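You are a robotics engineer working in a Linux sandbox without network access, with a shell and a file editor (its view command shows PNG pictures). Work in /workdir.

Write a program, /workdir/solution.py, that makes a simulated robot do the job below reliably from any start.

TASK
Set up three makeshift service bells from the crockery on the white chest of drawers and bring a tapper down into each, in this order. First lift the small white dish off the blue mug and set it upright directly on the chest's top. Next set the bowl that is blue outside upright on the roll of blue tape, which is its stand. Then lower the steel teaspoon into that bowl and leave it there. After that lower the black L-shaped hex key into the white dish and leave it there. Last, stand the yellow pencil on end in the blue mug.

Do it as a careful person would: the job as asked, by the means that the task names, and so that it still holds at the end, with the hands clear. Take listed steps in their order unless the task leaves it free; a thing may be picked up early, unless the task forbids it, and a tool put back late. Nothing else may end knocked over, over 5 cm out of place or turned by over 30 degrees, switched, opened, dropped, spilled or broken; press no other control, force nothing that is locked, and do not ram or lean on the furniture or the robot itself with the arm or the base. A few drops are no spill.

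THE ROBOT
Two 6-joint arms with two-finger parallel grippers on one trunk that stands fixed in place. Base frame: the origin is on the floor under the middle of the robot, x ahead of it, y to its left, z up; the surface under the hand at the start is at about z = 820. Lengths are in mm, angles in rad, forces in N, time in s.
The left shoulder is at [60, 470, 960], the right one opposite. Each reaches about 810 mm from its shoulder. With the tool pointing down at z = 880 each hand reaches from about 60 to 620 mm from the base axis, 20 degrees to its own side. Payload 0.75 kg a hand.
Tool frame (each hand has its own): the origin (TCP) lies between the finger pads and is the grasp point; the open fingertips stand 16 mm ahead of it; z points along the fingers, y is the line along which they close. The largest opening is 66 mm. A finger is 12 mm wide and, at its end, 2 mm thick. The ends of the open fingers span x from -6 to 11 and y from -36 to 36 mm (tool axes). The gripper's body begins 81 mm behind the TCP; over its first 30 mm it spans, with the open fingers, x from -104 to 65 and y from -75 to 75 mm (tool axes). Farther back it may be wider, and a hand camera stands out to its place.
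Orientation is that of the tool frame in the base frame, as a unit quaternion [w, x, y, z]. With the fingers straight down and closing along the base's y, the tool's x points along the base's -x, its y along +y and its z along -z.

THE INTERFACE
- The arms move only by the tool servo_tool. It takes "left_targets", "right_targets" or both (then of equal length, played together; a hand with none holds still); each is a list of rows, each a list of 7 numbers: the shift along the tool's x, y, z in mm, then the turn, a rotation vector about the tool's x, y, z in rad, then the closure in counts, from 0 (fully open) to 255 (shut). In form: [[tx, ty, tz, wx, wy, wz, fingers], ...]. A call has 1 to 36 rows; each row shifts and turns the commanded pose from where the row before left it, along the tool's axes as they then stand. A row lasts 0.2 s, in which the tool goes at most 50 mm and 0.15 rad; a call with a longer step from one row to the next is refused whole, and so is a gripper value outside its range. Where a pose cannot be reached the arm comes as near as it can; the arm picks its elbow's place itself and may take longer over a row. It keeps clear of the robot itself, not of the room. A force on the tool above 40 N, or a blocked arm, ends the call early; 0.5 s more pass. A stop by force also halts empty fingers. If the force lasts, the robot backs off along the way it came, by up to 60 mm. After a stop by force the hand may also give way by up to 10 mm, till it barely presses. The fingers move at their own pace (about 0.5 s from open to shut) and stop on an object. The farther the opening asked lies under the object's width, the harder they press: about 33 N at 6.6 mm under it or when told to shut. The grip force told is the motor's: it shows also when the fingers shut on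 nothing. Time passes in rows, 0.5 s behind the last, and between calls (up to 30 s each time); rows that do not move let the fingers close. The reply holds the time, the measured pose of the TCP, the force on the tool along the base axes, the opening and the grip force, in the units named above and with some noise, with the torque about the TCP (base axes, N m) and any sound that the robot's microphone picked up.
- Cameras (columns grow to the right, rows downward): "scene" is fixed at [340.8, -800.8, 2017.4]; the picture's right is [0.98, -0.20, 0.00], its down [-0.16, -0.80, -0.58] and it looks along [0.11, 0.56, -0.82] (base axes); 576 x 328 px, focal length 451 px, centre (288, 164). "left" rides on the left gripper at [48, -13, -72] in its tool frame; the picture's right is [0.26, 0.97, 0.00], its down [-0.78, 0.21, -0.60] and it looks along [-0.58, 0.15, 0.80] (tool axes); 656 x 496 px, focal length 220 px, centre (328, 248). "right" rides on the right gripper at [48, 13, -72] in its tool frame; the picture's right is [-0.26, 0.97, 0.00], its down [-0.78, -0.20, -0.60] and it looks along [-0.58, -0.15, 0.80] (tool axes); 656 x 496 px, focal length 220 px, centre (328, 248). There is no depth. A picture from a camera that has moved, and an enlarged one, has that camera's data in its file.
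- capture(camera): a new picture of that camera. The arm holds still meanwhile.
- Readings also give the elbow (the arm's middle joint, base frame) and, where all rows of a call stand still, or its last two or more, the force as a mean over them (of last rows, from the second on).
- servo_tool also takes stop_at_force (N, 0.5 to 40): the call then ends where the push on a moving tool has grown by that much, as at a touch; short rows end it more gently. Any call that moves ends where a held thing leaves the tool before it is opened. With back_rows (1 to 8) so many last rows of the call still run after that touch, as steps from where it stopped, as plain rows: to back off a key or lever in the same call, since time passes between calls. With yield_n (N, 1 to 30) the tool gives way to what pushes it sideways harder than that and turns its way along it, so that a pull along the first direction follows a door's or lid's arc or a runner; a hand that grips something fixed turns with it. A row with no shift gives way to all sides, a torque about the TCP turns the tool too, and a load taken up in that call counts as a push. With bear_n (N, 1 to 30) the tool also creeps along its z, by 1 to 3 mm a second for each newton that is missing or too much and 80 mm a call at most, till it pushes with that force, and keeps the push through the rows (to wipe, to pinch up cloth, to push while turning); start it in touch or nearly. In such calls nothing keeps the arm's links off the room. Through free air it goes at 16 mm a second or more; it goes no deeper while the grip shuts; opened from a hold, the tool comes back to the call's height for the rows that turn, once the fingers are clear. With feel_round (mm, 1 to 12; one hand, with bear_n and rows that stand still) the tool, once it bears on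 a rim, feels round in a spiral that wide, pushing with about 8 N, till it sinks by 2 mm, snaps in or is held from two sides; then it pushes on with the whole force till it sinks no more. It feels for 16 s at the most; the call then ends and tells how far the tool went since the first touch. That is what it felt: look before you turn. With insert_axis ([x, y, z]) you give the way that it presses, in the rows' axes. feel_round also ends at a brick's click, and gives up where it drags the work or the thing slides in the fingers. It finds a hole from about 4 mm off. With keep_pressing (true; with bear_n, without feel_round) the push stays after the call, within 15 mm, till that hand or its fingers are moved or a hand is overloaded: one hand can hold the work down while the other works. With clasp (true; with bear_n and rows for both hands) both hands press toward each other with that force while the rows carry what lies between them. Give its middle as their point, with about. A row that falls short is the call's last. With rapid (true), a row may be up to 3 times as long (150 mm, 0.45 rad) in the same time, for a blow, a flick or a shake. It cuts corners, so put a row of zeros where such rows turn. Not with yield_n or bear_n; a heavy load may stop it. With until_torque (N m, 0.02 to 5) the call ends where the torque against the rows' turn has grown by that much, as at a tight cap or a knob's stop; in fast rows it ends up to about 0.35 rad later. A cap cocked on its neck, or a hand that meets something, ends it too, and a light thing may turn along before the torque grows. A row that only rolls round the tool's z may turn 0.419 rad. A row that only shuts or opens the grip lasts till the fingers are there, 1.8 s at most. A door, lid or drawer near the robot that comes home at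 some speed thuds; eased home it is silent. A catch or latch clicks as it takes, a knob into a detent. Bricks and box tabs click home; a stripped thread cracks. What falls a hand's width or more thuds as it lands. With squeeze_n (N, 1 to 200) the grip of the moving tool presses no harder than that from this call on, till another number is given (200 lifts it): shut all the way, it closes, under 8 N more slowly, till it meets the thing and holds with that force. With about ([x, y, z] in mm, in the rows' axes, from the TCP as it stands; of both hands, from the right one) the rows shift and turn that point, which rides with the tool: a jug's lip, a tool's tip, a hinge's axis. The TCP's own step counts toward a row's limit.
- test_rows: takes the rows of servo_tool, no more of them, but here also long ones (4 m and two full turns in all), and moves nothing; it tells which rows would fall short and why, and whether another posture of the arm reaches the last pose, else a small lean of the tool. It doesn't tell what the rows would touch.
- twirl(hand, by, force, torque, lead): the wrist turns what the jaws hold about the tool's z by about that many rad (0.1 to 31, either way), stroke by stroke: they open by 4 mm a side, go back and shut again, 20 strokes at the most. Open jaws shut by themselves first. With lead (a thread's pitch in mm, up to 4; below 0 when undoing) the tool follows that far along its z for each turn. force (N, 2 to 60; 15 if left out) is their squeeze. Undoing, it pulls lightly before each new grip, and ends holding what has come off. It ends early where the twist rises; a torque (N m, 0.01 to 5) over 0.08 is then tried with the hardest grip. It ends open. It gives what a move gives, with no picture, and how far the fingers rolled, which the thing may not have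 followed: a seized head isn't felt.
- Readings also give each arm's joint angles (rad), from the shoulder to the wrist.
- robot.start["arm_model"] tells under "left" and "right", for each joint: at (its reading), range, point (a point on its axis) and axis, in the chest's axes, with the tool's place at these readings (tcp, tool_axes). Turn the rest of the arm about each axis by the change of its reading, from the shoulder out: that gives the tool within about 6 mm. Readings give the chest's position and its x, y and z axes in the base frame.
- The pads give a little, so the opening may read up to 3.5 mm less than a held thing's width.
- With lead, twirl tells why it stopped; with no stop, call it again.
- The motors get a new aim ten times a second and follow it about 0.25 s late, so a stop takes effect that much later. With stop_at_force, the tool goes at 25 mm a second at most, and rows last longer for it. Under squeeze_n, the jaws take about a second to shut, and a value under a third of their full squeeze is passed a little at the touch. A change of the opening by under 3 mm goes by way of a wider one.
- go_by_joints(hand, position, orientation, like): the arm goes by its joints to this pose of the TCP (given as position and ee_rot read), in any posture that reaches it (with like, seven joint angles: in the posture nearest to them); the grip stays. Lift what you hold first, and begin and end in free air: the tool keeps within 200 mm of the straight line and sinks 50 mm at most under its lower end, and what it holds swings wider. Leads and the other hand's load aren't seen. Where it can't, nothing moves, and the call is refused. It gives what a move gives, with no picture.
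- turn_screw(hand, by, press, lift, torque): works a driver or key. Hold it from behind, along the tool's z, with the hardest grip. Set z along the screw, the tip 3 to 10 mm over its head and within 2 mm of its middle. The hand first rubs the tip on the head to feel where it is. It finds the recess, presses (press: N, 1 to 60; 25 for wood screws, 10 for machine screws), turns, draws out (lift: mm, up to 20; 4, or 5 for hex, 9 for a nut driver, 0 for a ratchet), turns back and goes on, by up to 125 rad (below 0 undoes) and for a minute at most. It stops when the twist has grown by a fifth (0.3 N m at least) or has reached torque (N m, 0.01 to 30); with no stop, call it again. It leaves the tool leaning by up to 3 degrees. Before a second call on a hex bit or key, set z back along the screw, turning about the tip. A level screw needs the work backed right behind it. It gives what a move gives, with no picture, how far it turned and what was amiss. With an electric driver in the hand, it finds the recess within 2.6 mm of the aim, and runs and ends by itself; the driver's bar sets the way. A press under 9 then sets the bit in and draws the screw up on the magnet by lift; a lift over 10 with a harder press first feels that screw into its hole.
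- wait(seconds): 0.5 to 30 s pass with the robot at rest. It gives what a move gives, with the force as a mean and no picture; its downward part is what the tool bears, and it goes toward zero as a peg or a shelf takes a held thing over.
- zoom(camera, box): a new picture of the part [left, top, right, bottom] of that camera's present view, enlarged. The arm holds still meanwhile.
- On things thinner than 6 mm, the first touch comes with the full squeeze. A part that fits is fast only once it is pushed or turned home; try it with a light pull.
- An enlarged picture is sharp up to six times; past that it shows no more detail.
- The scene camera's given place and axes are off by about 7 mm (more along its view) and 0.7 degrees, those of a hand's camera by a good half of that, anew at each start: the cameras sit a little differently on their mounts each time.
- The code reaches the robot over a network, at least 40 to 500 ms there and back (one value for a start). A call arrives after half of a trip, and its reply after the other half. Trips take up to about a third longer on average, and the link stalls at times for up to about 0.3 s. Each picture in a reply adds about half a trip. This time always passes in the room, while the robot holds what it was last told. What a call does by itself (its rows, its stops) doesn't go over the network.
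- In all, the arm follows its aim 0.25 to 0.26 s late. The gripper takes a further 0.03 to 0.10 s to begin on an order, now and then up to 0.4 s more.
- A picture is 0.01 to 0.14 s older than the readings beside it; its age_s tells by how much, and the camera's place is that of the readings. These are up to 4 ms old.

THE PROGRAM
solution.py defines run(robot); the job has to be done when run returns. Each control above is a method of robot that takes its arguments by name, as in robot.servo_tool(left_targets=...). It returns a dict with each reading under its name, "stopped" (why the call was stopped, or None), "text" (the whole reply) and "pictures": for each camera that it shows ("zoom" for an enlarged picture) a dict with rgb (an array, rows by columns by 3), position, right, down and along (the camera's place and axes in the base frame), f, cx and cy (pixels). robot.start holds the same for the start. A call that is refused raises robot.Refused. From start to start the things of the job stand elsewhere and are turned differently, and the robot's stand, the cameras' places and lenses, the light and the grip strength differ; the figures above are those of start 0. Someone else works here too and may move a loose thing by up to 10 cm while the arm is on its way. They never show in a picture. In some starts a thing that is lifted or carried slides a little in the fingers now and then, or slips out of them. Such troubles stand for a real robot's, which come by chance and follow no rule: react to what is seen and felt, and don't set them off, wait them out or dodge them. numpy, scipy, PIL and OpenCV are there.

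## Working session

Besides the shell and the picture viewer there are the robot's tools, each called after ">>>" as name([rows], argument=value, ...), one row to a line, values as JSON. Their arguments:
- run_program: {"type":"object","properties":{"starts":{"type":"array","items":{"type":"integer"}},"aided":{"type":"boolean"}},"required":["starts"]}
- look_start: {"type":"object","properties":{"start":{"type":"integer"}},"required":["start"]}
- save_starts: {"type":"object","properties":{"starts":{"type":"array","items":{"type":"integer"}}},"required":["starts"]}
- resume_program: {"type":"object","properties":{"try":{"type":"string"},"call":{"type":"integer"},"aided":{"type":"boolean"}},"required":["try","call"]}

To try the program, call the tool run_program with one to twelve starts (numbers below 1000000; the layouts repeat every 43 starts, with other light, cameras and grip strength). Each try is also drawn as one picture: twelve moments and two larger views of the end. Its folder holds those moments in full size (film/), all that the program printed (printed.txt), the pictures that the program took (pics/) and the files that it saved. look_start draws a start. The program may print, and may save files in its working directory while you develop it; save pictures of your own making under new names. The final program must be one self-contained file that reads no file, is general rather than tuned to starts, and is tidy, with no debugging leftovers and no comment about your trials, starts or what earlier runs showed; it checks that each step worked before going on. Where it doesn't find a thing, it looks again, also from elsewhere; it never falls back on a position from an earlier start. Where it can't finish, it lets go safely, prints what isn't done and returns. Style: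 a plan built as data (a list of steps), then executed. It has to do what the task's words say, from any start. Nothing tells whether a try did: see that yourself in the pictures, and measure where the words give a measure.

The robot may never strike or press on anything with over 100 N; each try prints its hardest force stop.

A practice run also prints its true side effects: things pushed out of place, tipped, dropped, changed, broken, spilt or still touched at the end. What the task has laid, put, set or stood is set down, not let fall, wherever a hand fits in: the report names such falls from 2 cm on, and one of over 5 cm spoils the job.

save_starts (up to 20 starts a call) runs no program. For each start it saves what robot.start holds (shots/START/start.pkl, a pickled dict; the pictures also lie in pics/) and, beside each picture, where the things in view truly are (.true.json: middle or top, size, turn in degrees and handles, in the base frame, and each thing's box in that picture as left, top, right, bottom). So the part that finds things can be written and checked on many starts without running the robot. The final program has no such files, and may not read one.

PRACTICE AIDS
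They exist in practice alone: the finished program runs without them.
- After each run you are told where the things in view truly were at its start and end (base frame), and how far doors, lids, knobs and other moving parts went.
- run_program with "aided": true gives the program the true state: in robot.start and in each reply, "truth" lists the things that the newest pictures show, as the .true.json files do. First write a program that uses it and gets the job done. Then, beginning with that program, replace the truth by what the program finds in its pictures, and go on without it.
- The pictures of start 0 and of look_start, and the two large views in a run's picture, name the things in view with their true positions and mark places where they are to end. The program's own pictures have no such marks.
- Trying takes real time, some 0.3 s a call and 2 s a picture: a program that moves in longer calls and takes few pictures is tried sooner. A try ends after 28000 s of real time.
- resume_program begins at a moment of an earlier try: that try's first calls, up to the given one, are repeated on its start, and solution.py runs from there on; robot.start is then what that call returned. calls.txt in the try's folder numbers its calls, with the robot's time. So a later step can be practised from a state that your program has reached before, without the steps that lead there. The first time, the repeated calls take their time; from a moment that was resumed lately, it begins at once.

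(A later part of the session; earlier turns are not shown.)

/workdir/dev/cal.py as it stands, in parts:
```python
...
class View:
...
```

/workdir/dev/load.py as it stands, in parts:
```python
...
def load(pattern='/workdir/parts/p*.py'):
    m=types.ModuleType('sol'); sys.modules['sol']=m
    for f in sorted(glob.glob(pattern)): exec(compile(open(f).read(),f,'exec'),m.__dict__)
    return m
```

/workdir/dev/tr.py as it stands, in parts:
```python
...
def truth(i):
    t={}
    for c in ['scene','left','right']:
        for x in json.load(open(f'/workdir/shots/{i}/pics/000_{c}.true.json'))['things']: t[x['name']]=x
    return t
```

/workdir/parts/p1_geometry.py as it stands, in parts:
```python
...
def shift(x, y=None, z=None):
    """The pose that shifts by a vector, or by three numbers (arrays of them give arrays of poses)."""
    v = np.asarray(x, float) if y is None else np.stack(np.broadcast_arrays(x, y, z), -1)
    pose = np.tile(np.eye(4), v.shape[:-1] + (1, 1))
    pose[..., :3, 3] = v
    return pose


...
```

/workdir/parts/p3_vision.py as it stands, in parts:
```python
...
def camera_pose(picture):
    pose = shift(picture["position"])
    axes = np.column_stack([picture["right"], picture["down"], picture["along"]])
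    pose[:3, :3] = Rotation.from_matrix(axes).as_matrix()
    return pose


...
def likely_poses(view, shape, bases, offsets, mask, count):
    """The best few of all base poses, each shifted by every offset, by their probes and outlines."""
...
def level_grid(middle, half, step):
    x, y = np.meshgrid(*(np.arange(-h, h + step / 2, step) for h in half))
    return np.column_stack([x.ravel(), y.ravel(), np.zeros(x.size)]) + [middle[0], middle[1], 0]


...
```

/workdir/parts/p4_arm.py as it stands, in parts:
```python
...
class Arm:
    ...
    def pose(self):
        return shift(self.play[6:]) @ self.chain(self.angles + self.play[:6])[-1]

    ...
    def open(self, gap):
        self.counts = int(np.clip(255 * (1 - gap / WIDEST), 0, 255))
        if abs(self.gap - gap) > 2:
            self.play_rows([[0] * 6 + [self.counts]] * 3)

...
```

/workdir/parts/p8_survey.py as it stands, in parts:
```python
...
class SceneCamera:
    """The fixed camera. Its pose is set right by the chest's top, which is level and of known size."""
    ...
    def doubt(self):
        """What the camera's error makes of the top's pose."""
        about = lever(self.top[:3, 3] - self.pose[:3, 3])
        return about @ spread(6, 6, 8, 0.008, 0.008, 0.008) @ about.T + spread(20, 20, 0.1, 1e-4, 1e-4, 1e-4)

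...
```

```bash
cd /workdir; cat parts/p8_survey.py
```

```text
# ---------------------------------------------------------------- surveying

RESTS = {   # what else than the top a thing may rest on, and in which poses (see `pitched`)
    DISH: (MUG, [(0, 0, 0, 94), (-10, 12, 0, 94.5), (-20, 20, 0, 96)]),
    BOWL: (TAPE, [(0, 0, 0, 17), (8, -5, 0, 20), (15, -9, 0, 22), (22, -13, 0, 25)]),
    SPOON: (BOWL, [(34, -30, 0, 42), (28, -22, 0, 42), (40, -34, 0, 48)]),
    KEY: (DISH, [(15, -17, -15, 16), (165, -17, 15, 21)]),
    PENCIL: (MUG, [(56, -21, 0, 76), (72, -17, 0, 88), (90, -4, 0, 93), (236, -15, 0, 80), (252, -10, 0, 90),
                   (270, 4, 0, 93)]),
}
ROUND_THINGS, SLIM_THINGS = (MUG, DISH, BOWL, TAPE, BOTTLE), (PENCIL, KEY, SPOON)
LYING = spread(7, 7, 0.5, 0.003, 0.003, 0.06)       # doubt about a thing that rests level
LEANING = spread(7, 7, 4, 0.1, 0.1, 0.1)            # and about one that may not
SURE, LIKELY = 0.7, 0.45                            # qualities of a sighting


class SceneCamera:
    """The fixed camera. Its pose is set right by the chest's top, which is level and of known size."""

    def __init__(self, robot):
        self.robot, self.top = robot, None

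    def view(self):
        wide = self.robot.capture(camera="scene")["pictures"]["scene"]
        first = self.top is None
        if first:
            self.pose, self.top = camera_pose(wide), shift(550, 100, TOP)
            seen = search(View(wide, self.pose, self.top), CHEST, [shift(0, 0, TOP)],
                          level_grid(self.top[:3, 3], (200, 450), 5), self.doubt(), count=6)
            if seen.quality < LIKELY / 2:
                self.top = None
                raise Setback("the chest does not show")
            self.top = seen.pose
        tiles = [self.robot.zoom(camera="scene", box=box)["pictures"]["zoom"]
                 for box in self.boxes(View(wide, self.pose, self.top))]
        view = View(joined(wide, tiles), self.pose, self.top)
        if first:
            self.level(view)
        return view

    def doubt(self):
        """What the camera's error makes of the top's pose."""
        about = lever(self.top[:3, 3] - self.pose[:3, 3])
        return about @ spread(6, 6, 8, 0.008, 0.008, 0.008) @ about.T + spread(20, 20, 0.1, 1e-4, 1e-4, 1e-4)

    def level(self, view):
        seen = best_fit(view, CHEST, self.top, self.doubt(), 12).pose
        pose = shift(view.eye) @ inverse(shift(-seen[:3, 3]) @ seen) @ shift(-view.eye) @ view.pose
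        top = pose @ inverse(view.pose) @ seen
        way = UP + 0.5 * pose[2, 2] * pose[:3, 2]
        lift = shift(way * (TOP - top[2, 3]) / way[2])
        self.top, self.pose = lift @ top, lift @ pose
        view.pose = self.pose

    def boxes(self, view):
        """Parts of the view that show the top and what stands on it at 1.25 mm a pixel."""
        spots = place(self.top, level_grid((-10, 0), HALF_TOP + (15, 0), 30))
        pixels = view.project(np.vstack([spots, spots[spots[:, 0] > self.top[0, 3] - 120] + 110 * UP]))
        whole = np.array(view.open.shape[::-1])
        u, v = pixels[sample(view.open, pixels) > 0].T
        width, height = size = whole * 1.25 * view.f / np.linalg.norm(self.top[:3, 3] - view.eye)
        boxes = []
        for top in np.linspace(v.min(), v.max() - height, int(np.ptp(v) / height + 0.95)):
            row = u[(v >= top) & (v <= top + height)]
            count = int(np.ptp(row) / width + 0.9)
            lefts = np.linspace(row.min(), row.max() - width, count)
            for left in lefts if count > 1 else [(row.min() + row.max() - width) / 2]:
                corner = np.clip((left, top), 0, whole - size)
                boxes.append([int(number) for number in (*corner, *corner + size)])
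        return boxes


def doubt_about(pose):
    return LYING if min(lean(pose), np.pi - lean(pose)) < 3 * DEG else LEANING


def sightings_near(view, table, shape, pose, within, reach, count):
    """Sightings of the shape within some millimetres of the pose."""
    mask = table.mask(view, shape, pose)
    turns = [0] if isinstance(shape, Round) else np.arange(-9, 10, 3) * DEG
    poses = likely_poses(view, shape, pose @ turn("z", turns), level_grid((0, 0), (within, within), 2), mask, count)
    return [fit(view, shape, near, doubt_about(pose), reach, mask) for near in [pose] + poses]


def seen_near(view, table, shape, pose, within=6):
    return best_of(sightings_near(view, table, shape, pose, within, 4, 1))


def seen_close(view, table, shape, pose):
    """The best sighting near the pose in a close view, where shadows make colours tell less than outlines."""
    sightings = [seen for reach in (4, 14) for seen in sightings_near(view, table, shape, pose, 12, reach, 2)]
    return best_of(replace(seen, colour=2.5 * seen.colour) for seen in sightings)


def seen_on_top(view, table, shape):
    """The best sighting of the shape anywhere that the mapped things leave open."""
    mask = table.bare(view, shape)
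    if shape is SPOON:
        for other in set(table.things) & {KEY, PENCIL}:
            view.cover(place(table.things[other], other.hull), 2, mask)
    offsets = level_grid(table.top[:3, 3], HALF_TOP, 3 if isinstance(shape, Round) else 2.5)
    seen = search(view, shape, shift(0, 0, TOP) @ shape.lies, offsets, LYING, mask)
    if shape in (DISH, BOWL) and seen.quality < SURE:
        tilts = shift(0, 0, TOP) @ HEADINGS[::2, None] @ pitched([(12, 0, 0, 7), (24, 0, 0, 14)])
        askew = search(view, shape, tilts.reshape(-1, 4, 4), level_grid(table.top[:3, 3], HALF_TOP, 6), LEANING, mask)
        seen = askew if askew.quality > max(seen.quality + 0.2, SURE) else seen
    seen.support *= min(1.0, seen.share / shape.least_share)
    return seen


def seen_stacked(view, table, shape):
    """The best sighting of the shape on or in the thing that it may rest on, or of the mug under the dish."""
    if shape is MUG:
        dish = search(view, DISH, [shift(0, 0, TOP + 94)], level_grid(table.top[:3, 3], HALF_TOP, 3), LYING)
        if dish.quality > LIKELY:
            mug = seen_near(view, table.changed(DISH, dish.pose), MUG, shift(0, 0, -94) @ dish.pose, 8)
            mug.share += dish.share * dish.quality
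            return mug
    if shape not in RESTS or RESTS[shape][0] not in table.things:
        return Sighting(None)
    support, rests = RESTS[shape]
    bases = shift(table.things[support][:3, 3]) @ turn("z", np.arange(72) * 5 * DEG)[:, None] @ pitched(rests)
    level = Sighting(None)
    if isinstance(shape, Round):
        level, bases = seen_near(view, table, shape, bases[0, 0], 8), bases[::3]
        if level.quality > SURE:
            return level
    mask = table.mask(view, shape, bases[0, 0])
    poses = likely_poses(view, shape, bases.reshape(-1, 4, 4), level_grid((0, 0), (9, 9), 3), mask, 4)
    return best_of([level] + [fit(view, shape, near, LEANING, 6, mask) for near in poses])


def seen_anywhere(view, table, shape, before):
    """Searches the likelier kind of place first; the other has to look clearly better to win."""
    searches = [seen_stacked, seen_on_top]
    if isinstance(shape, Slim) and (before.pose is None or before.pose[2, 3] < TOP + 10):
        searches.reverse()
    first = best_of([searches[0](view, table, shape), before])
    enough = LIKELY + 0.1 if searches[0] is seen_on_top else SURE
    second = searches[1](view, table, shape) if first.quality < enough else first
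    return second if second.quality > max(first.quality + 0.15, LIKELY) else first


def seen_again(view, table, shape):
    """The shape in a close view: near its place on the map, unless it shows better somewhere around."""
    pose = table.things[shape]
    seen = seen_close(view, table, shape, pose)
    if seen.quality < 0.85:
        other = seen_anywhere(view, table, shape, Sighting(None))
        if other.quality > LIKELY and apart(other.pose, pose) < 140:
            other = seen_close(view, table, shape, other.pose)
            return other if other.quality > seen.quality + 0.05 else seen
    return seen


def with_handle(view, table):
    """The mug's pose, turned so that its handle lies where blue shows, or else where it would be hidden."""
    pose = table.things[MUG]
    mask = table.mask(view, MUG, pose) * (1 - view.within(place(pose, MUG.hull)))
    handles = place(pose @ HEADINGS, along_polyline(MUG.handle[1:-1], 6))
    pixels = view.project(handles)
    seen = sample(mask, pixels)
    scores = ((sample(view.colour("blue"), pixels) * seen).sum(1) + 1.5) / (seen.sum(1) + 3)
    scores += (np.roll(scores, 1) + np.roll(scores, -1)) / 2 + np.linalg.norm(handles[:, 0] - view.eye, axis=1) / 2000
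    return pose @ HEADINGS[scores.argmax()]


def update_map(view, table, shapes):
    """Moves the shapes on the map to where the view shows them, and returns those that it doesn't show."""
    seen = {shape: seen_near(view, table, shape, table.things[shape]) if shape in table.things else Sighting(None)
            for shape in shapes}
    unsure = {shape: table.things.pop(shape, None) for shape in shapes
              if seen[shape].quality < (LIKELY if shape is BOTTLE else SURE)}
    for shape in shapes:
        if shape in unsure:
            seen[shape] = seen_anywhere(view, table, shape, seen[shape])
        pose = seen[shape].pose if seen[shape].quality >= LIKELY else unsure[shape]
        if pose is not None:
            table.things[shape] = pose
    for shape in shapes:
        if shape in (DISH, BOWL) and table.overlap(shape, RESTS[shape][0]):
            stacked = seen_stacked(view, table, shape)
            table.things[shape] = stacked.pose if stacked.quality > LIKELY else table.things[shape]
        elif shape is MUG and MUG in table.things:
            table.things[MUG] = with_handle(view, table)
    note("map", seen, unsure)
    return [shape for shape in shapes if seen[shape].quality < LIKELY]
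```

```bash
cd /workdir; cat parts/p9_job.py; cat dev/stub.py dev/harness.py dev/ed.py dev/tsv.py
```

```text
# ---------------------------------------------------------------- doing it

HELD = spread(4, 1.5, 4, 0.06, 0.1, 0.06)   # doubt about a held thing, in the tool's axes
ATTEMPTS = 8                                # for each step


class Job:
    def __init__(self, robot):
        self.arms = [Arm(robot, hand) for hand in ("left", "right")]
        self.camera = SceneCamera(robot)
        self.table = None
        self.unseen = []    # things that the last survey didn't find

    def go(self, arm, pose):
        for _ in range(3):
            arm.travel(route(self.table, arm, pose) if self.table else [pose])
            if apart(arm.pose, pose) < 25:
                return
        raise Setback(f"the {arm.hand} arm doesn't get to where it is sent")

    def park(self):
        for arm in self.arms:
            if apart(arm.pose, arm.home) > 60:
                self.go(arm, arm.home)

    # Looking

    def look(self, arm):
        """A view from the hand. It sets the arm's pose right, and that of crockery in the fingers."""
        view = arm.view(self.table.top)
        if arm.load and isinstance(arm.load[0], Round):
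            shape, hold = arm.load
            about = lever(arm.held[:3, 3] - arm.pose[:3, 3]) @ np.kron(np.eye(2), arm.pose[:3, :3])
            seen = best_fit(view, shape, arm.held, about @ HELD @ about.T, 24)
            note("load", shape.name, "%.2f %.2f" % (seen.support, seen.share), difference(inverse(arm.pose) @ seen.pose, hold) * [1, 1, 1, 57, 57, 57], "gap", arm.gap)
            if seen.support > 0.6:
                arm.load = shape, inverse(arm.pose) @ seen.pose
        if arm.load:
            view.cover(place(arm.held, arm.load[0].hull), 12)
        arm.locate(view, self.table.landmarks(view))
        return view

    def wake(self, arm):
        """A hand's first look is taken from high above the things, as its pose is still in doubt."""
        if not arm.calibrated:
            arm.open(WIDEST)
            self.go(arm, shift(365, 140 * arm.side, 1135) @ turn("z", -0.8 * arm.side) @ turn("y", np.pi - 0.25))
            self.look(arm)

    def lookouts(self, places):
        """Views from the hands: of these places first, then of the whole top."""
        for target in places + list(place(self.table.top, [(-30, y, 0) for y in (320, 110, -110, -320)])):
            arm = min(self.arms, key=lambda arm: np.linalg.norm(target - arm.shoulder))
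            x, y, _ = target - arm.shoulder
            height = 40 if BOTTLE in self.table.things else 150
            pose = shift(arm.shoulder) @ turn("z", np.arctan2(y, x)) @ shift(min(np.hypot(x, y) - 150, 450), 0, height)
            pose = pose @ turn("y", np.pi - 0.2)
            if hand_gap(self.table, arm, pose[None], WIDEST)[0] < 20:
                pose = arm.raised(pose, 70)
            self.wake(arm)
            arm.open(WIDEST)
            self.go(arm, pose)
            note("LOOKOUT", target)
            yield self.look(arm)
            self.park()

    def survey(self):
        """Maps the things with the scene camera, and looks from the hands for those that it doesn't show."""
        self.park()
        scene = self.camera.view()
        self.table = self.table or Table(self.camera.top)
        self.unseen = []
        for shapes in (ROUND_THINGS, SLIM_THINGS):
            missing = [shape for shape in update_map(scene, self.table, shapes)
                       if shape is not BOTTLE or BOTTLE not in self.table.things]
            places = [self.table.things[shape][:3, 3] for shape in missing if shape in self.table.things]
            for view in self.lookouts(places) if missing else ():
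                missing = update_map(view, self.table, missing)
                if not missing:
                    break
            self.unseen += missing
        self.park()
        note("TRUTH", self.table)

    def find_support(self, arm, support):
        """Maps the support anew, by the hand's view or else the scene camera's. Tells whether either shows it."""
        pose = self.table.things[support]
        seen = seen_near(self.look(arm), self.table, support, pose, 12)
        note("find", support.name, seen, pose)
        if seen.quality < SURE or seen.share < 0.4:
            view = self.camera.view()
            view.cover(place(arm.held, arm.load[0].hull), 6)
            seen = seen_near(view, self.table, support, pose)
            note("find", support.name, seen, pose)
            if LIKELY < seen.quality <= SURE:
                return True
            if seen.quality <= LIKELY:
                seen = seen_on_top(view, self.table, support)
        if seen.quality > SURE:
            self.table.things[support] = seen.pose if support is not MUG else shift(seen.pose[:3, 3] - pose[:3, 3]) @ pose
        return seen.quality > SURE

    # Handling

    def follow(self, arm, shape):
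        """Maps the shape anew from the hand, and returns the small move that it seems to have made."""
        things = self.table.things
        expected, seen = things[shape], seen_again(self.look(arm), self.table, shape)
        note("find", shape.name, seen, things[shape])
        if seen.quality > LIKELY:
            things[shape] = seen.pose
        if seen.quality <= LIKELY or np.linalg.norm(difference(seen.pose, expected) * [1, 1, 1, 60, 60, 60]) > 25:
            raise Setback(f"the {shape.name} is not where it was")
        return lying(shape, seen.pose) @ inverse(lying(shape, expected))

    def pick(self, arm, shape, grasp):
        things, crockery = self.table.things, isinstance(shape, Round)
        self.wake(arm)
        roomy = shaft_gap(self.table, arm, grasp[None], WIDEST, shape, (42, 75))[0] > 15
        arm.open(WIDEST if roomy else shape.opening)
        self.go(arm, arm.raised(grasp, 75))
        grasp = self.follow(arm, shape) @ grasp
        arm.settle(arm.raised(grasp, 42), 3.0, 3)
        grasp = self.follow(arm, shape) @ grasp
        arm.open(shape.opening)
        arm.settle(arm.raised(grasp, 25 if crockery else 14), 3.0, 3)
        if not arm.descend(grasp, 0 if crockery else 9):
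            raise Setback(f"the fingers have met something over the {shape.name}")
        if not crockery:
            arm.touch_down(grasp, 14)
        arm.shut()
        note("shut", arm.gap, difference(arm.pose, grasp) * [1, 1, 1, 57, 57, 57])
        if not shape.thickness[0] < arm.gap < shape.thickness[1]:
            raise Setback(f"the fingers have no sound grip on the {shape.name}")
        (nearer,), _ = slides(self.table, arm, shape, grasp[None])
        note("slide", (nearer - grasp)[:3, 3], arm.leverage(grasp))
        arm.load = shape, inverse(grasp) @ things.pop(shape)
        if apart(nearer, grasp) > 5:
            arm.slide(shift(6 * UP) @ nearer)
        arm.travel([arm.raised(nearer, 50)])
        arm.settle(arm.raised(nearer, 45), 12.0, 2)
        self.look(arm)
        if arm.gap < shape.thickness[0]:
            raise Setback(f"the {shape.name} has slid in the fingers")

    def hover(self, arm, goal):
        """Brings the load over the best of the goal's poses, and returns that one."""
        shape, hold = arm.load
        turning = Rotation.from_matrix(goal.poses[:, :3, :3] @ arm.held[:3, :3].T).magnitude()
        goal = replace(goal, costs=goal.costs + 0.2 * turning)
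        cost, end, _ = best_release(self.table, arm, shape, hold[None], 0, goal, slack=8)
        if not np.isfinite(cost):
            raise Setback(f"the {shape.name} can't be set down as it is held")
        self.go(arm, arm.raised(goal.poses[end] @ inverse(hold), goal.approach + 15))
        return goal.poses[end]

    def lower(self, arm, end, approach):
        """Lowers the load till it is borne, lets go and takes the hand away."""
        shape = arm.load[0]
        for _ in range(2):
            arm.settle(arm.raised(end @ inverse(arm.load[1]), approach), 3.0, 4)
            self.look(arm)
        release = end @ inverse(arm.load[1])
        if not arm.descend(release, 13):
            arm.travel([arm.raised(release, approach)])
            raise Setback(f"the {shape.name} has met something on its way down")
        arm.touch_down(release, 3 if shape in (KEY, SPOON) else 20)
        note("release", difference(arm.pose, release) * [1, 1, 1, 57, 57, 57])
        self.table.things[shape], arm.load = end, None
        arm.open(shape.opening)
        if shape is PENCIL:
            arm.travel([arm.pose @ shift(0, 0, -45)])

    def put_on_top(self, arm, spot):
        goal = on_top(self.table, arm.load[0], spot)
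        self.lower(arm, self.hover(arm, goal), goal.approach)

    def put_into(self, arm, step):
        """Puts the load on or into its support; if the arm hides that, it first steps aside for a look."""
        things, support, stepped_aside = self.table.things, step.support, False
        for _ in range(4):
            expected = things[support]
            end = self.hover(arm, into(self.table, step))
            if not self.find_support(arm, support) and not stepped_aside:
                self.go(arm, aside(self.table, arm, self.camera.pose[:3, 3], expected[:3, 3] + support.height * UP / 2))
                stepped_aside = True
                note("ASIDE")
                if not self.find_support(arm, support):
                    raise Setback(f"the {support.name} is not where it was")
            elif apart(things[support], expected) < 15 and lean(end @ inverse(arm.held)) < 8 * DEG:
                return self.lower(arm, shift(things[support][:3, 3] - expected[:3, 3]) @ end, step.approach)
        raise Setback(f"the {step.thing.name} doesn't come into line with the {support.name}")

    def sweep(self, shape):
        """Pushes a slim thing that no grasp reaches into the open. Tells whether there was a way to."""
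        arm, first, last = best_sweep(self.table, self.arms, shape)
        if arm is None:
            return False
        note("SWEEP", arm.hand, first[:3, 3], last[:3, 3], "tilt %.0f" % (180 - lean(first) / DEG))
        self.wake(arm)
        arm.open(shape.opening)
        self.go(arm, first @ shift(0, 0, -100))
        stroke = (last - first)[:3, 3]
        first = self.follow(arm, shape) @ first
        arm.shut()
        for back in (60, 30, 12):
            arm.settle(first @ shift(0, 0, -back), 3.0, 3)
        arm.touch_down(first, 12)
        arm.slide(shift(stroke + UP) @ arm.pose)
        arm.travel([arm.pose @ shift(0, 0, -70)])
        return True

    def let_go(self, arm, origin):
        """Sets down what the hand still holds, best where it came from, and takes the hand clear."""
        if arm.load:
            for spot in [origin, *islice(free_spots(self.table, arm.load[0], [arm], [1]), 8)]:
                with suppress(Setback):
                    if arm.load:
                        self.put_on_top(arm, spot)
        if arm.load:
            arm.touch_down(arm.pose, arm.held[2, 3] - TOP + 20)
            arm.load = None
        if arm.gap < 25:
            arm.open(30)
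        arm.travel([arm.raised(arm.pose, 60)])

    def attempt(self, step):
        """One move toward the step's end. Tells whether there was any to make."""
        if not {step.thing, step.support} - {CHEST} <= set(self.table.things):
            return False
        move = choose_move(self.table, self.arms, step, PLAN[PLAN.index(step) + 1:])
        if isinstance(step.thing, Slim) and (move.arm is None or self.table.hemmed(step.thing)):
            if self.sweep(step.thing):
                return True
        if move.arm is None:
            return False
        note("MOVE", step.thing.name, move.arm.hand, "%.1f" % move.cost, move.spot, "tilt %.0f" % (180 - lean(move.grasp) / DEG))
        origin = self.table.things[step.thing]
        try:
            self.pick(move.arm, step.thing, move.grasp)
            if move.spot is None:
                self.put_into(move.arm, step)
            else:
                self.put_on_top(move.arm, move.spot)
        except Setback as setback:
            note("SETBACK", setback)
            print(f"Setback: {setback}.")
            self.table.failed.append(move.grasp)
        finally:
            self.table.things.setdefault(step.thing, origin)
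            self.let_go(move.arm, np.r_[origin[:2, 3], TOP])
        return True

    def left_to_do(self):
        return [step for step in PLAN if not (self.table and self.table.rests_on(step.thing, step.support))]

    def run(self):
        """Surveys and makes one move at a time, always for the first step that the survey doesn't show done."""
        spent = Counter()
        while True:
            try:
                self.survey()
                steps = self.left_to_do()
                if not steps or spent[steps[0].words] >= ATTEMPTS:
                    return steps
                spent[steps[0].words] += 1 if self.attempt(steps[0]) else ATTEMPTS / 2
            except (Setback, self.camera.robot.Refused) as setback:
                note("SETBACK", setback)
                print(f"Setback: {setback}.")
                spent[None] += 1
                if spent[None] >= ATTEMPTS:
                    return self.left_to_do()


def run(robot):
    job = Job(robot)
    steps = job.run()
    for step in PLAN:
        if step in steps:
            print(f"Not done: {step.words}.")
        elif step.thing in job.unseen:
            print(f"Done, but no view confirms it: {step.words}.")
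    if not steps:
        print("The three bells are set up, each with its tapper.")
import os, sys
os.environ['OMP_NUM_THREADS']='1'; os.environ['OPENBLAS_NUM_THREADS']='1'
sys.path.insert(0,'/workdir/dev')
import harness
def run(robot): harness.main(robot)
"""Development wrapper: logs calls and notes; truth (if aided) goes to the notes only."""
import pickle, time, traceback, os, numpy as np
from load import load
np.set_printoptions(precision=1,suppress=True,linewidth=200)
N={'dish':'small dish','bowl':'cereal bowl','tape':'masking tape','spoon':'teaspoon','hex key':'hex key','pencil':'pencil','mug':'mug','bottle':'water bottle'}
class Proxy:
    def __init__(s,robot):
        s.r=robot; s.start=robot.start; s.Refused=robot.Refused; s.n=0; s.truth={}; s.f=open('calls.pkl','wb'); s.store('start',{},robot.start)
    def store(s,name,kw,r):
        for t in r.get('truth',[]): s.truth[t['name']]=t
        r=dict(r); r.pop('truth',None) if False else 0; r['pictures']={c:{k:v for k,v in p.items() if k!='rgb'} for c,p in r.get('pictures',{}).items()}
        pickle.dump((s.n,name,kw,r),s.f); s.f.flush()
    def __getattr__(s,name):
        def call(**kw):
            r=getattr(s.r,name)(**kw); s.n+=1; s.store(name,kw,r); return r
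        return call
def tpose(S,T,s):
    t=T[N[s.name]]; P=S.shift(*t['centre'][:2],t['foot_top_z'][0])@S.turn('z',t['yaw']*S.DEG)
    return P@S.shift(-18.5,0,0) if s is S.MUG else P@S.shift(0,-15.5,0) if s is S.KEY else P
def brief(T,names=None):
    return ' | '.join('%s %s y%.0f t%.0f'%(n[-4:],np.array(t['centre']).astype(int),t['yaw'],t['tilt']) for n,t in T.items() if 'tilt' in t and n not in('lid','water bottle') and (names is None or n in names))
def noter(S,p,log):
    cur=[None]
    def note(*a):
        if a[0]=='MOVE': cur[0]=N[a[1]]
        if a[0]=='map': a=['map']+['%s%s %.2f'%(s.name[:4],'?'*(s in a[2]),x.quality) for s,x in a[1].items()]
        if a[0]=='find':
            x=a[2]; a=['find',a[1],'%.2f/%.2f/%.2f'%(x.support,x.share,x.colour),S.difference(x.pose,a[3])*[1,1,1,57,57,57]]
        if a[0]=='TRUTH':
            print('%4d'%p.n,'MAP',' | '.join('%s %s t%.0f'%(s.name[:4],P[:3,3].astype(int),S.lean(P)/S.DEG) for s,P in a[1].things.items()),file=log); a=['TRUTH',brief(p.truth)]
        t=p.truth.get(cur[0]); extra=' @ %s z%s y%.0f t%.0f'%(np.array(t['centre'][:2]).astype(int),np.array(t['foot_top_z']).astype(int),t['yaw'],t['tilt']) if t and a[0] in('shut','load','release','SETBACK','find') else ''
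        print('%4d'%p.n,*a,extra,file=log,flush=True)
    return note
def main(robot,patch=None):
    S=load(); p=Proxy(robot); t0=time.process_time(); S.note=note=noter(S,p,open('notes.txt','w'))
    if patch: patch(S,p,note)
    try: S.run(p)
    except Exception: traceback.print_exc(); note(traceback.format_exc())
    note('END cpu %.0f'%(time.process_time()-t0))
def sub(p,a,b):
    p='/workdir/parts/'+p.removesuffix('.py')+'.py'; s=open(p).read(); assert s.count(a)==1,(p,s.count(a),a); open(p,'w').write(s.replace(a,b))
def cut(p,a,b,new):
    p='/workdir/parts/'+p.removesuffix('.py')+'.py'; s=open(p).read(); i=s.index(a); j=s.index(b,i) if b else len(s); open(p,'w').write(s[:i]+new+s[j:])
"""Offline test of update_map on cached mosaics."""
import sys; sys.path.insert(0,'/workdir/dev'); from tsurvey import *
from multiprocessing import Pool
def one(run):
    table=None; st=[]; lines=[]; last=None
    for f in sorted(glob.glob('/tmp/sv/%s_*.pkl'%run)):
        pic,cam,top,T=pickle.load(open(f,'rb')); key=[t.get('centre') for t in T.values()]
        if key==last: continue
        last=key; t0=time.time(); v=S.View(pic,cam,top); table=table or S.Table(top); seen={}
        for s,(sup,_) in S.RESTS.items():
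            t=T[N[s.name]]
            if s in table.things and s is not S.DISH and t['centre'][2]-(34 if s is S.BOWL else 0)>833 and table.things[s][2,3]<830 and sup in table.things and t['tilt']<(12 if s is S.BOWL else 190):
                table.things[s]=S.shift(table.things[sup][:3,3])@S.turn('z',t['yaw']*S.DEG)@S.pitched(S.RESTS[s][1])[0]
        S.note=lambda *a:seen.update(a[1])
        for g in (S.ROUND_THINGS,S.SLIM_THINGS): S.update_map(v,table,g)
        seen={s:S.Sighting(table.things.get(s,x.pose),x.support,x.share,x.colour) for s,x in seen.items()}; m=table.things.get(S.MUG); st.append(("handle",False,0,abs(np.arctan2(m[1,0],m[0,0])*57.3-T["mug"]["yaw"]) if m is not None else 999))
        out=[]; base=top[:3,3]-T['white chest top']['top']; bad=False
        for s,x in seen.items():
            if N[s.name] not in T or s is S.BOTTLE and x.quality<S.LIKELY: continue
            t=T[N[s.name]]; e=np.zeros(3)+99 if x.pose is None else centre(s,x.pose)-t['centre']-base+(S.turn('z',t['yaw']*S.DEG)[:3,0]*18.5 if s is S.MUG else 0)
            wrong=np.linalg.norm(e)>(40 if t['tilt']>5 and s is S.SPOON else 12 if t['tilt']>5 or s in(S.BOTTLE,S.SPOON) else 8) or x.quality<S.LIKELY
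            if x.pose is not None and isinstance(s,S.Slim) and t['tilt']<5: wrong|=abs((np.arctan2(x.pose[1,0],x.pose[0,0])/S.DEG-t['yaw']+180)%360-180)>6
            tl=' t%.0f/%.0f'%(S.lean(x.pose)/S.DEG,t['tilt']) if x.pose is not None and max(S.lean(x.pose)/S.DEG,t['tilt'])>2 else ''
            if wrong: out.append('%s %.2f/%.2f/%.2f %s%s'%(s.name[:4],x.support,x.share,x.colour,np.rint(e).astype(int),tl))
            bad|=wrong; st.append((s.name,t['tilt']>5,x.quality,np.linalg.norm(e[:2])))
        st.append(('time',False,time.time()-t0,time.time()-t0))
        if out: lines.append(' '.join([f[8:-4],' | '.join(out)]))
        if bad: cv2.imwrite('/workdir/out/sv_%s.png'%f[8:-4],draw(v,[(S.CHEST,top)]+[(s,x.pose) for s,x in seen.items()])[:,:,::-1])
    return st,lines
if __name__=='__main__':
    runs=sorted({os.path.basename(f)[:-7] for p in sys.argv[1:] for f in glob.glob('/tmp/sv/%s_*.pkl'%p)}); ST=[]
    for st,lines in Pool(2).imap(one,runs):
        ST+=st
        for l in lines[:4]: print(' '.join(l.split()),flush=True)
    for k in sorted({s[:2] for s in ST}):
        a=np.array([s[2:] for s in ST if s[:2]==k]); print(k[0],'tilted'*k[1],len(a),'q %.2f %.2f %.2f'%tuple(np.percentile(a[:,0],[0,10,50])),'err %.1f %.1f'%tuple(np.percentile(a[:,1],[50,90])))
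```

```bash
cd /workdir; cp dev/stub.py solution.py; cat dev/load.py dev/tr.py dev/sm.py; sed -n 1,40p dev/tsurvey.py; ls runs | tail -5; ls shots | wc -l; ls shots/43; nproc; ls /tmp/*.py; ls /tmp/sv | wc -l
```

```text
import glob,types,sys
def load(pattern='/workdir/parts/p*.py'):
    m=types.ModuleType('sol'); sys.modules['sol']=m
    for f in sorted(glob.glob(pattern)): exec(compile(open(f).read(),f,'exec'),m.__dict__)
    return m
import json,numpy as np
def truth(i):
    t={}
    for c in ['scene','left','right']:
        for x in json.load(open(f'/workdir/shots/{i}/pics/000_{c}.true.json'))['things']: t[x['name']]=x
    return t
"""Short summary of runs."""
import sys,glob,re,os
for d in sorted(glob.glob('/workdir/runs/%s_start*'%sys.argv[1]),key=lambda d:int(d.split('start')[1])):
    L=open(d+'/notes.txt').read().splitlines(); out=[]
    for l in L:
        w=l.split()
        if len(w)<2: continue
        if w[1]=='MOVE': m=re.search(r'MOVE (.*) (left|right) (\S+) (.*) tilt (\S+)',l); out.append('%s:%s%s%s/%s'%(w[0],m[1][:3],m[2][0].upper(),'>'*(m[4]!='None'),m[5]))
        elif w[1]=='SETBACK': out.append('[%s %s]'%(w[0],l.split('SETBACK ')[1].split(' @')[0].strip()))
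        elif w[1]=='STOP': out.append('S%s'%w[-1][:3])
        elif w[1]=='SWEEP': out.append('%s:SWEEP'%w[0])
        elif w[1]=='SHORT': out.append('SHORT')
        elif w[1]=='slide' and float(w[-1])>1205 and out[-1 if out[-1][0]!='S' else -2].split(':')[-1][:3]=='bow': out.append('slide%s'%w[-1][:4])
        elif w[1]=='LOOKOUT': out.append('L')
        elif w[1]=='END': out.append('n%s cpu%s'%(w[0],w[-1]))
        elif 'Traceback' in l: out.append('CRASH')
    p=open(d+'/printed.txt').read()
    print(d.split('start')[1],'OK' if 'three bells' in p else 'NOT',' '.join(out))
"""Offline test of the survey on logged scene pictures."""
import sys,time,os; os.environ['OMP_NUM_THREADS']='1'; sys.path.insert(0,'/workdir/dev'); from looks import *; cv2.setNumThreads(1)
def surveys(run):
    if os.path.exists(glob.glob('/workdir/runs/'+run)[0]+'/log.pkl'):
        L=pickle.load(open('/workdir/runs/'+run+'/log.pkl','rb')); yield [L[0]['pic']]+[l['pic'] for l in L if l['tag']=='tile'],L[-1]['truth']; return
    d,C=calls(run); T={}
    for k,c in enumerate(C):
        for t in c[3].get('truth',[]): T[t['name']]=t
        if c[1]=='capture' and c[2]['camera']=='scene':
            j=k+1
            while j<len(C) and C[j][1]=='zoom': j+=1
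            yield [list(full(d,x)['pictures'].values())[0] for x in C[k:j]],dict(T)
class R:
    def capture(s,camera): return {'pictures':{'scene':s.p[0]}}
    def zoom(s,camera,box): return {'pictures':{'zoom':s.p[box]}}
def centre(s,P):
    c={'hex key':(0,15.5,2.5),'spoon':(0,0,7),'pencil':(0,0,3.7),'bottle':(0,0,106)}.get(s.name,(0,0,s.height/2)); return S.place(P,[c])[0]
def test(run,verbose=False):
    r=R(); cam=S.SceneCamera(r); cam.boxes=lambda v:range(1,len(r.p)); table=None; ims=[]
    for n,(r.p,T) in enumerate(surveys(run)):
        t0=time.time(); v=cam.view(); table=table or S.Table(cam.top); got={}
        S.note=lambda *a:got.update(seen=a[1],unsure=a[2])
        S.update_map(v,table,S.THINGS); out=[]; base=cam.top[:3,3]-T['white chest top']['top']; bad=False
        for s,x in got['seen'].items():
            if N[s.name] not in T: out.append('%s(%.2f)?'%(s.name[:4],x.quality)); continue
            t=T[N[s.name]]; e=np.zeros(3)+99 if x.pose is None else centre(s,x.pose)-t['centre']-base+([0,18.5,0] if s is S.MUG else 0)
            wrong=np.linalg.norm(e)>7 or x.quality<S.LIKELY
            if x.pose is not None and isinstance(s,S.Slim) and t['tilt']<5: wrong|=abs((np.arctan2(x.pose[1,0],x.pose[0,0])/S.DEG-t['yaw']+180)%360-180)>5
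            tl=' t%.0f/%.0f'%(S.lean(x.pose)/S.DEG,t['tilt']) if x.pose is not None and max(S.lean(x.pose)/S.DEG,t['tilt'])>2 else ''
            if wrong or verbose or x.quality<0.6: out.append('%s%s %.2f/%.2f/%.2f %s%s'%('!!'*int(wrong),s.name[:4],x.support,x.share,x.colour,np.rint(e).astype(int),tl))
            bad|=wrong; STAT.append((s.name,t['tilt']>5,x.quality,np.linalg.norm(e[:2])))
        if out or time.time()-t0>20: print(run,n,'%.0fs'%(time.time()-t0),' | '.join(out),flush=True)
        if bad: cv2.imwrite('/workdir/out/sv_%s_%d.png'%(run,n),draw(v,[(S.CHEST,cam.top)]+[(s,x.pose) for s,x in got['seen'].items()])[:,:,::-1])
STAT=[]
if __name__=='__main__':
    for pat in sys.argv[1:]:
        for d in sorted(glob.glob('/workdir/runs/'+pat)): test(os.path.basename(d))
    for k in sorted({s[:2] for s in STAT}):
        a=np.array([s[2:] for s in STAT if s[:2]==k]); print(k,len(a),'q min/10/50: %.2f %.2f %.2f'%tuple(np.percentile(a[:,0],[0,10,50])),'err 50/90: %.1f %.1f'%tuple(np.percentile(a[:,1],[50,90])))
023_start20
024_start24
024_start28
025_start27
025_start30
52
pics
start.pkl
2
/tmp/a.py
/tmp/b.py
/tmp/c.py
/tmp/cache.py
/tmp/e1.py
/tmp/e2.py
/tmp/e3.py
/tmp/e4.py
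/tmp/e5.py
/tmp/ends.py
/tmp/fr.py
/tmp/fr2.py
/tmp/ja.py
/tmp/ja2.py
/tmp/ja3.py
/tmp/lay.py
/tmp/ld.py
/tmp/ld2.py
/tmp/ld3.py
/tmp/lift.py
/tmp/lift2.py
/tmp/lift3.py
/tmp/moved.py
/tmp/mugfit.py
/tmp/ov.py
/tmp/pos.py
/tmp/rep.py
/tmp/rest.py
/tmp/rr.py
/tmp/seat.py
/tmp/slip.py
/tmp/slips.py
/tmp/sp.py
/tmp/sp0.py
/tmp/sp0b.py
/tmp/sp1.py
/tmp/sp2.py
/tmp/sp3.py
/tmp/sp4.py
/tmp/spq.py
/tmp/spv.py
/tmp/sq1.py
/tmp/sq2.py
/tmp/t1.py
/tmp/t2.py
/tmp/tt.py
/tmp/txt.py
/tmp/v.py
/tmp/z.py
/tmp/z2.py
142
```

```bash
cd /workdir; cat dev/looks.py | head -40; cat > /tmp/tchest.py <<'EOF'
import sys,time,os,glob,pickle; os.environ['OMP_NUM_THREADS']='1'; sys.path.insert(0,'/workdir/dev')
from load import load; import numpy as np, cv2; cv2.setNumThreads(1); from tr import truth
S=load(); np.set_printoptions(precision=2,suppress=True,linewidth=200)
from multiprocessing import Pool
def one(i):
    st=pickle.load(open(f'/workdir/shots/{i}/start.pkl','rb')); wide=st['pictures']['scene']; T=truth(i)['white chest top']['top']
    cam=S.SceneCamera(None); cam.pose,cam.top=S.camera_pose(wide),S.shift(550,100,S.TOP)
    v=S.View(wide,cam.pose,cam.top); t0=time.time()
    poses=S.likely_poses(v,S.CHEST,[S.shift(0,0,S.TOP)],S.level_grid(cam.top[:3,3],(200,450),5),v.open,40)
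    fs=[S.fit(v,S.CHEST,p,cam.doubt(),6) for p in poses]
    q=np.array([f.quality for f in fs]); e=np.array([np.linalg.norm(f.pose[:2,3]-T[:2]) for f in fs])
    good=e<45
    return '%d top %s best k=%d q%.2f e%.0f | first good %s | best bad q%.2f e%.0f | %.1fs'%(i,np.array(T[:2]).astype(int),q.argmax(),q.max(),e[q.argmax()],np.argmax(good) if good.any() else None,q[~good].max(initial=0),e[~good][q[~good].argmax()] if (~good).any() else 0,time.time()-t0)
ids=sorted(int(x) for x in os.listdir('/workdir/shots'))
for l in Pool(2).imap(one,ids): print(l,flush=True)
EOF
python /tmp/tchest.py
```

```text
import sys,numpy as np,cv2
from load import load
S=sys.modules.get('sol') or load()
from rp import *; from harness import tpose,N; from mos import mosaic
S.note=lambda *a:None
np.set_printoptions(precision=1,suppress=True,linewidth=200)
ALL=(S.DISH,S.BOWL,S.TAPE,S.MUG,S.BOTTLE,S.SPOON,S.KEY,S.PENCIL)
class Fake: pass
def true_table(T): return S.Table(S.shift(T['white chest top']['top']),{s:tpose(S,T,s) for s in ALL if N[s.name] in T and T[N[s.name]]['tilt']<6})
def looks(run):
    d,C=calls(run); f=Fake(); f.start=full(d,C[0]); arms={h:S.Arm(f,h) for h in('left','right')}; T={}
    for c in C:
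        n,name,kw,r=c
        for t in r.get('truth',[]): T[t['name']]=t
        if 'left_position' in r:
            for a in arms.values(): a.take_reading(r)
        if name=='capture' and kw['camera']!='scene':
            a=arms[kw['camera']]; f.capture=lambda camera:full(d,c); t=true_table(T); v=a.view(t.top)
            a.locate(v,S.Table(t.top,{s:P for s,P in t.things.items() if P[2,3]<=825 or s is S.DISH}).landmarks(v))
            yield n,a,v,t,dict(T)
def ortho(v,P,xs,ys,z,k=4):
    X,Y=np.meshgrid(np.arange(*xs,1/k),np.arange(*ys,1/k)); pts=np.stack([X,Y,np.broadcast_to(z,X.shape)],-1) if not isinstance(z,str) else np.stack([X,0*X,-Y],-1)
    uv=v.project(S.place(P,pts.reshape(-1,3))).reshape(*X.shape,2).astype(np.float32)
    im=cv2.remap(v.rgb,uv,None,cv2.INTER_CUBIC)
    for x in range(int(np.ceil(xs[0]/10))*10,xs[1],10): im[:(8 if x%50 else 20),int((x-xs[0])*k)]=(255,0,0)
    for y in range(int(np.ceil(ys[0]/10))*10,ys[1],10): im[int((y-ys[0])*k),:(8 if y%50 else 20)]=(255,0,0)
    return im
def draw(v,items,im=None,col=(255,0,0)):
    im=v.rgb.copy() if im is None else im
    for s,P in items:
        if P is None: continue
        for u in v.edges(s,P,v.open)[1]: cv2.circle(im,(int(u[0]*16),int(u[1]*16)),14,col,-1,cv2.LINE_AA,4)
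    return im
0 top [511 100] best k=29 q0.81 e9 | first good 1 | best bad q0.77 e280 | 1.7s
1 top [511 100] best k=10 q0.88 e5 | first good 10 | best bad q0.77 e72 | 1.7s
2 top [511 200] best k=0 q0.96 e11 | first good 0 | best bad q0.81 e99 | 1.6s
3 top [511 100] best k=16 q0.91 e5 | first good 0 | best bad q0.80 e258 | 1.7s
4 top [511 100] best k=7 q0.97 e3 | first good 0 | best bad q0.73 e198 | 1.6s
5 top [511 200] best k=1 q0.92 e23 | first good 0 | best bad q0.81 e48 | 1.7s
6 top [511 100] best k=0 q0.95 e3 | first good 0 | best bad q0.75 e191 | 1.7s
7 top [511 200] best k=3 q0.84 e9 | first good 0 | best bad q0.64 e79 | 1.9s
8 top [561 100] best k=17 q0.89 e14 | first good 0 | best bad q0.73 e133 | 1.7s
9 top [511 150] best k=35 q0.87 e9 | first good 0 | best bad q0.80 e93 | 1.6s
10 top [511 200] best k=11 q0.64 e8 | first good 1 | best bad q0.60 e58 | 1.8s
11 top [511 150] best k=19 q0.88 e14 | first good 0 | best bad q0.75 e66 | 1.9s
12 top [511 200] best k=8 q0.82 e9 | first good 8 | best bad q0.69 e196 | 1.5s
13 top [561 100] best k=1 q0.89 e11 | first good 0 | best bad q0.79 e229 | 1.9s
14 top [561 100] best k=7 q0.94 e17 | first good 0 | best bad q0.65 e346 | 1.7s
15 top [561 250] best k=0 q0.91 e10 | first good 0 | best bad q0.64 e222 | 1.6s
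16 top [511 150] best k=38 q0.73 e3 | first good 1 | best bad q0.67 e190 | 1.7s
17 top [511 100] best k=23 q0.88 e2 | first good 0 | best bad q0.70 e340 | 1.7s
18 top [561 100] best k=0 q0.86 e20 | first good 0 | best bad q0.68 e183 | 1.6s
19 top [511 100] best k=17 q0.94 e7 | first good 0 | best bad q0.73 e138 | 1.8s
20 top [511 150] best k=15 q0.88 e10 | first good 0 | best bad q0.71 e59 | 1.8s
21 top [511 200] best k=1 q0.91 e8 | first good 0 | best bad q0.74 e179 | 1.7s
22 top [511 100] best k=26 q0.83 e19 | first good 1 | best bad q0.77 e334 | 1.5s
23 top [511 300] best k=1 q0.81 e27 | first good 0 | best bad q0.71 e163 | 1.6s
24 top [511 200] best k=0 q0.77 e10 | first good 0 | best bad q0.66 e307 | 1.7s
25 top [511 100] best k=29 q0.91 e8 | first good 2 | best bad q0.83 e105 | 1.7s
26 top [511 100] best k=25 q0.55 e94 | first good 8 | best bad q0.55 e94 | 1.9s
27 top [511 300] best k=8 q0.94 e15 | first good 0 | best bad q0.80 e60 | 2.8s
28 top [511 200] best k=0 q0.90 e23 | first good 0 | best bad q0.76 e93 | 2.4s
29 top [511 200] best k=32 q0.94 e14 | first good 0 | best bad q0.70 e76 | 2.2s
30 top [511 100] best k=24 q0.96 e6 | first good 11 | best bad q0.85 e48 | 2.0s
31 top [511 200] best k=3 q0.88 e11 | first good 0 | best bad q0.75 e55 | 3.0s
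43 top [511 100] best k=0 q0.91 e9 | first good 0 | best bad q0.79 e339 | 2.0s
44 top [511 100] best k=0 q0.78 e23 | first good 0 | best bad q0.64 e79 | 2.2s
45 top [511 200] best k=10 q0.88 e9 | first good 0 | best bad q0.68 e257 | 2.1s
46 top [511 100] best k=7 q0.87 e4 | first good 0 | best bad q0.71 e60 | 2.1s
47 top [511 100] best k=5 q0.88 e10 | first good 0 | best bad q0.77 e339 | 2.1s
48 top [511 200] best k=8 q0.86 e15 | first good 0 | best bad q0.75 e66 | 2.1s
49 top [511 100] best k=0 q0.90 e10 | first good 0 | best bad q0.76 e190 | 2.3s
50 top [511 200] best k=34 q0.97 e10 | first good 0 | best bad q0.73 e258 | 1.7s
51 top [561 100] best k=0 q0.92 e18 | first good 0 | best bad q0.73 e194 | 1.8s
52 top [511 150] best k=34 q0.98 e5 | first good 1 | best bad q0.82 e61 | 1.6s
53 top [511 200] best k=22 q0.95 e3 | first good 0 | best bad q0.79 e306 | 2.0s
54 top [511 150] best k=0 q0.91 e3 | first good 0 | best bad q0.77 e332 | 1.7s
55 top [511 200] best k=9 q0.80 e20 | first good 0 | best bad q0.67 e94 | 2.7s
56 top [561 100] best k=0 q0.89 e17 | first good 0 | best bad q0.75 e106 | 1.7s
57 top [561 100] best k=4 q0.80 e21 | first good 3 | best bad q0.65 e450 | 2.1s
58 top [561 250] best k=4 q0.79 e8 | first good 0 | best bad q0.62 e56 | 2.1s
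59 top [511 150] best k=0 q0.78 e10 | first good 0 | best bad q0.70 e467 | 1.6s
60 top [511 100] best k=21 q0.83 e13 | first good 1 | best bad q0.62 e409 | 2.1s
61 top [561 100] best k=35 q0.97 e10 | first good 0 | best bad q0.82 e72 | 1.7s
62 top [511 100] best k=30 q0.85 e9 | first good 0 | best bad q0.70 e52 | 2.0s
```

```bash
cd /workdir; python - <<'EOF'
import cv2,numpy as np
ims=[cv2.resize(cv2.imread(f'shots/{i}/pics/000_scene.png'),None,fx=1.4,fy=1.4,interpolation=cv2.INTER_CUBIC) for i in (26,10,16,30)]
h=min(i.shape[0] for i in ims); w=min(i.shape[1] for i in ims)
ims=[i[:h,:w] for i in ims]
cv2.imwrite('out/a.png',np.vstack([np.hstack(ims[:2]),np.hstack(ims[2:])]))
EOF
```

```text
(no output)
```

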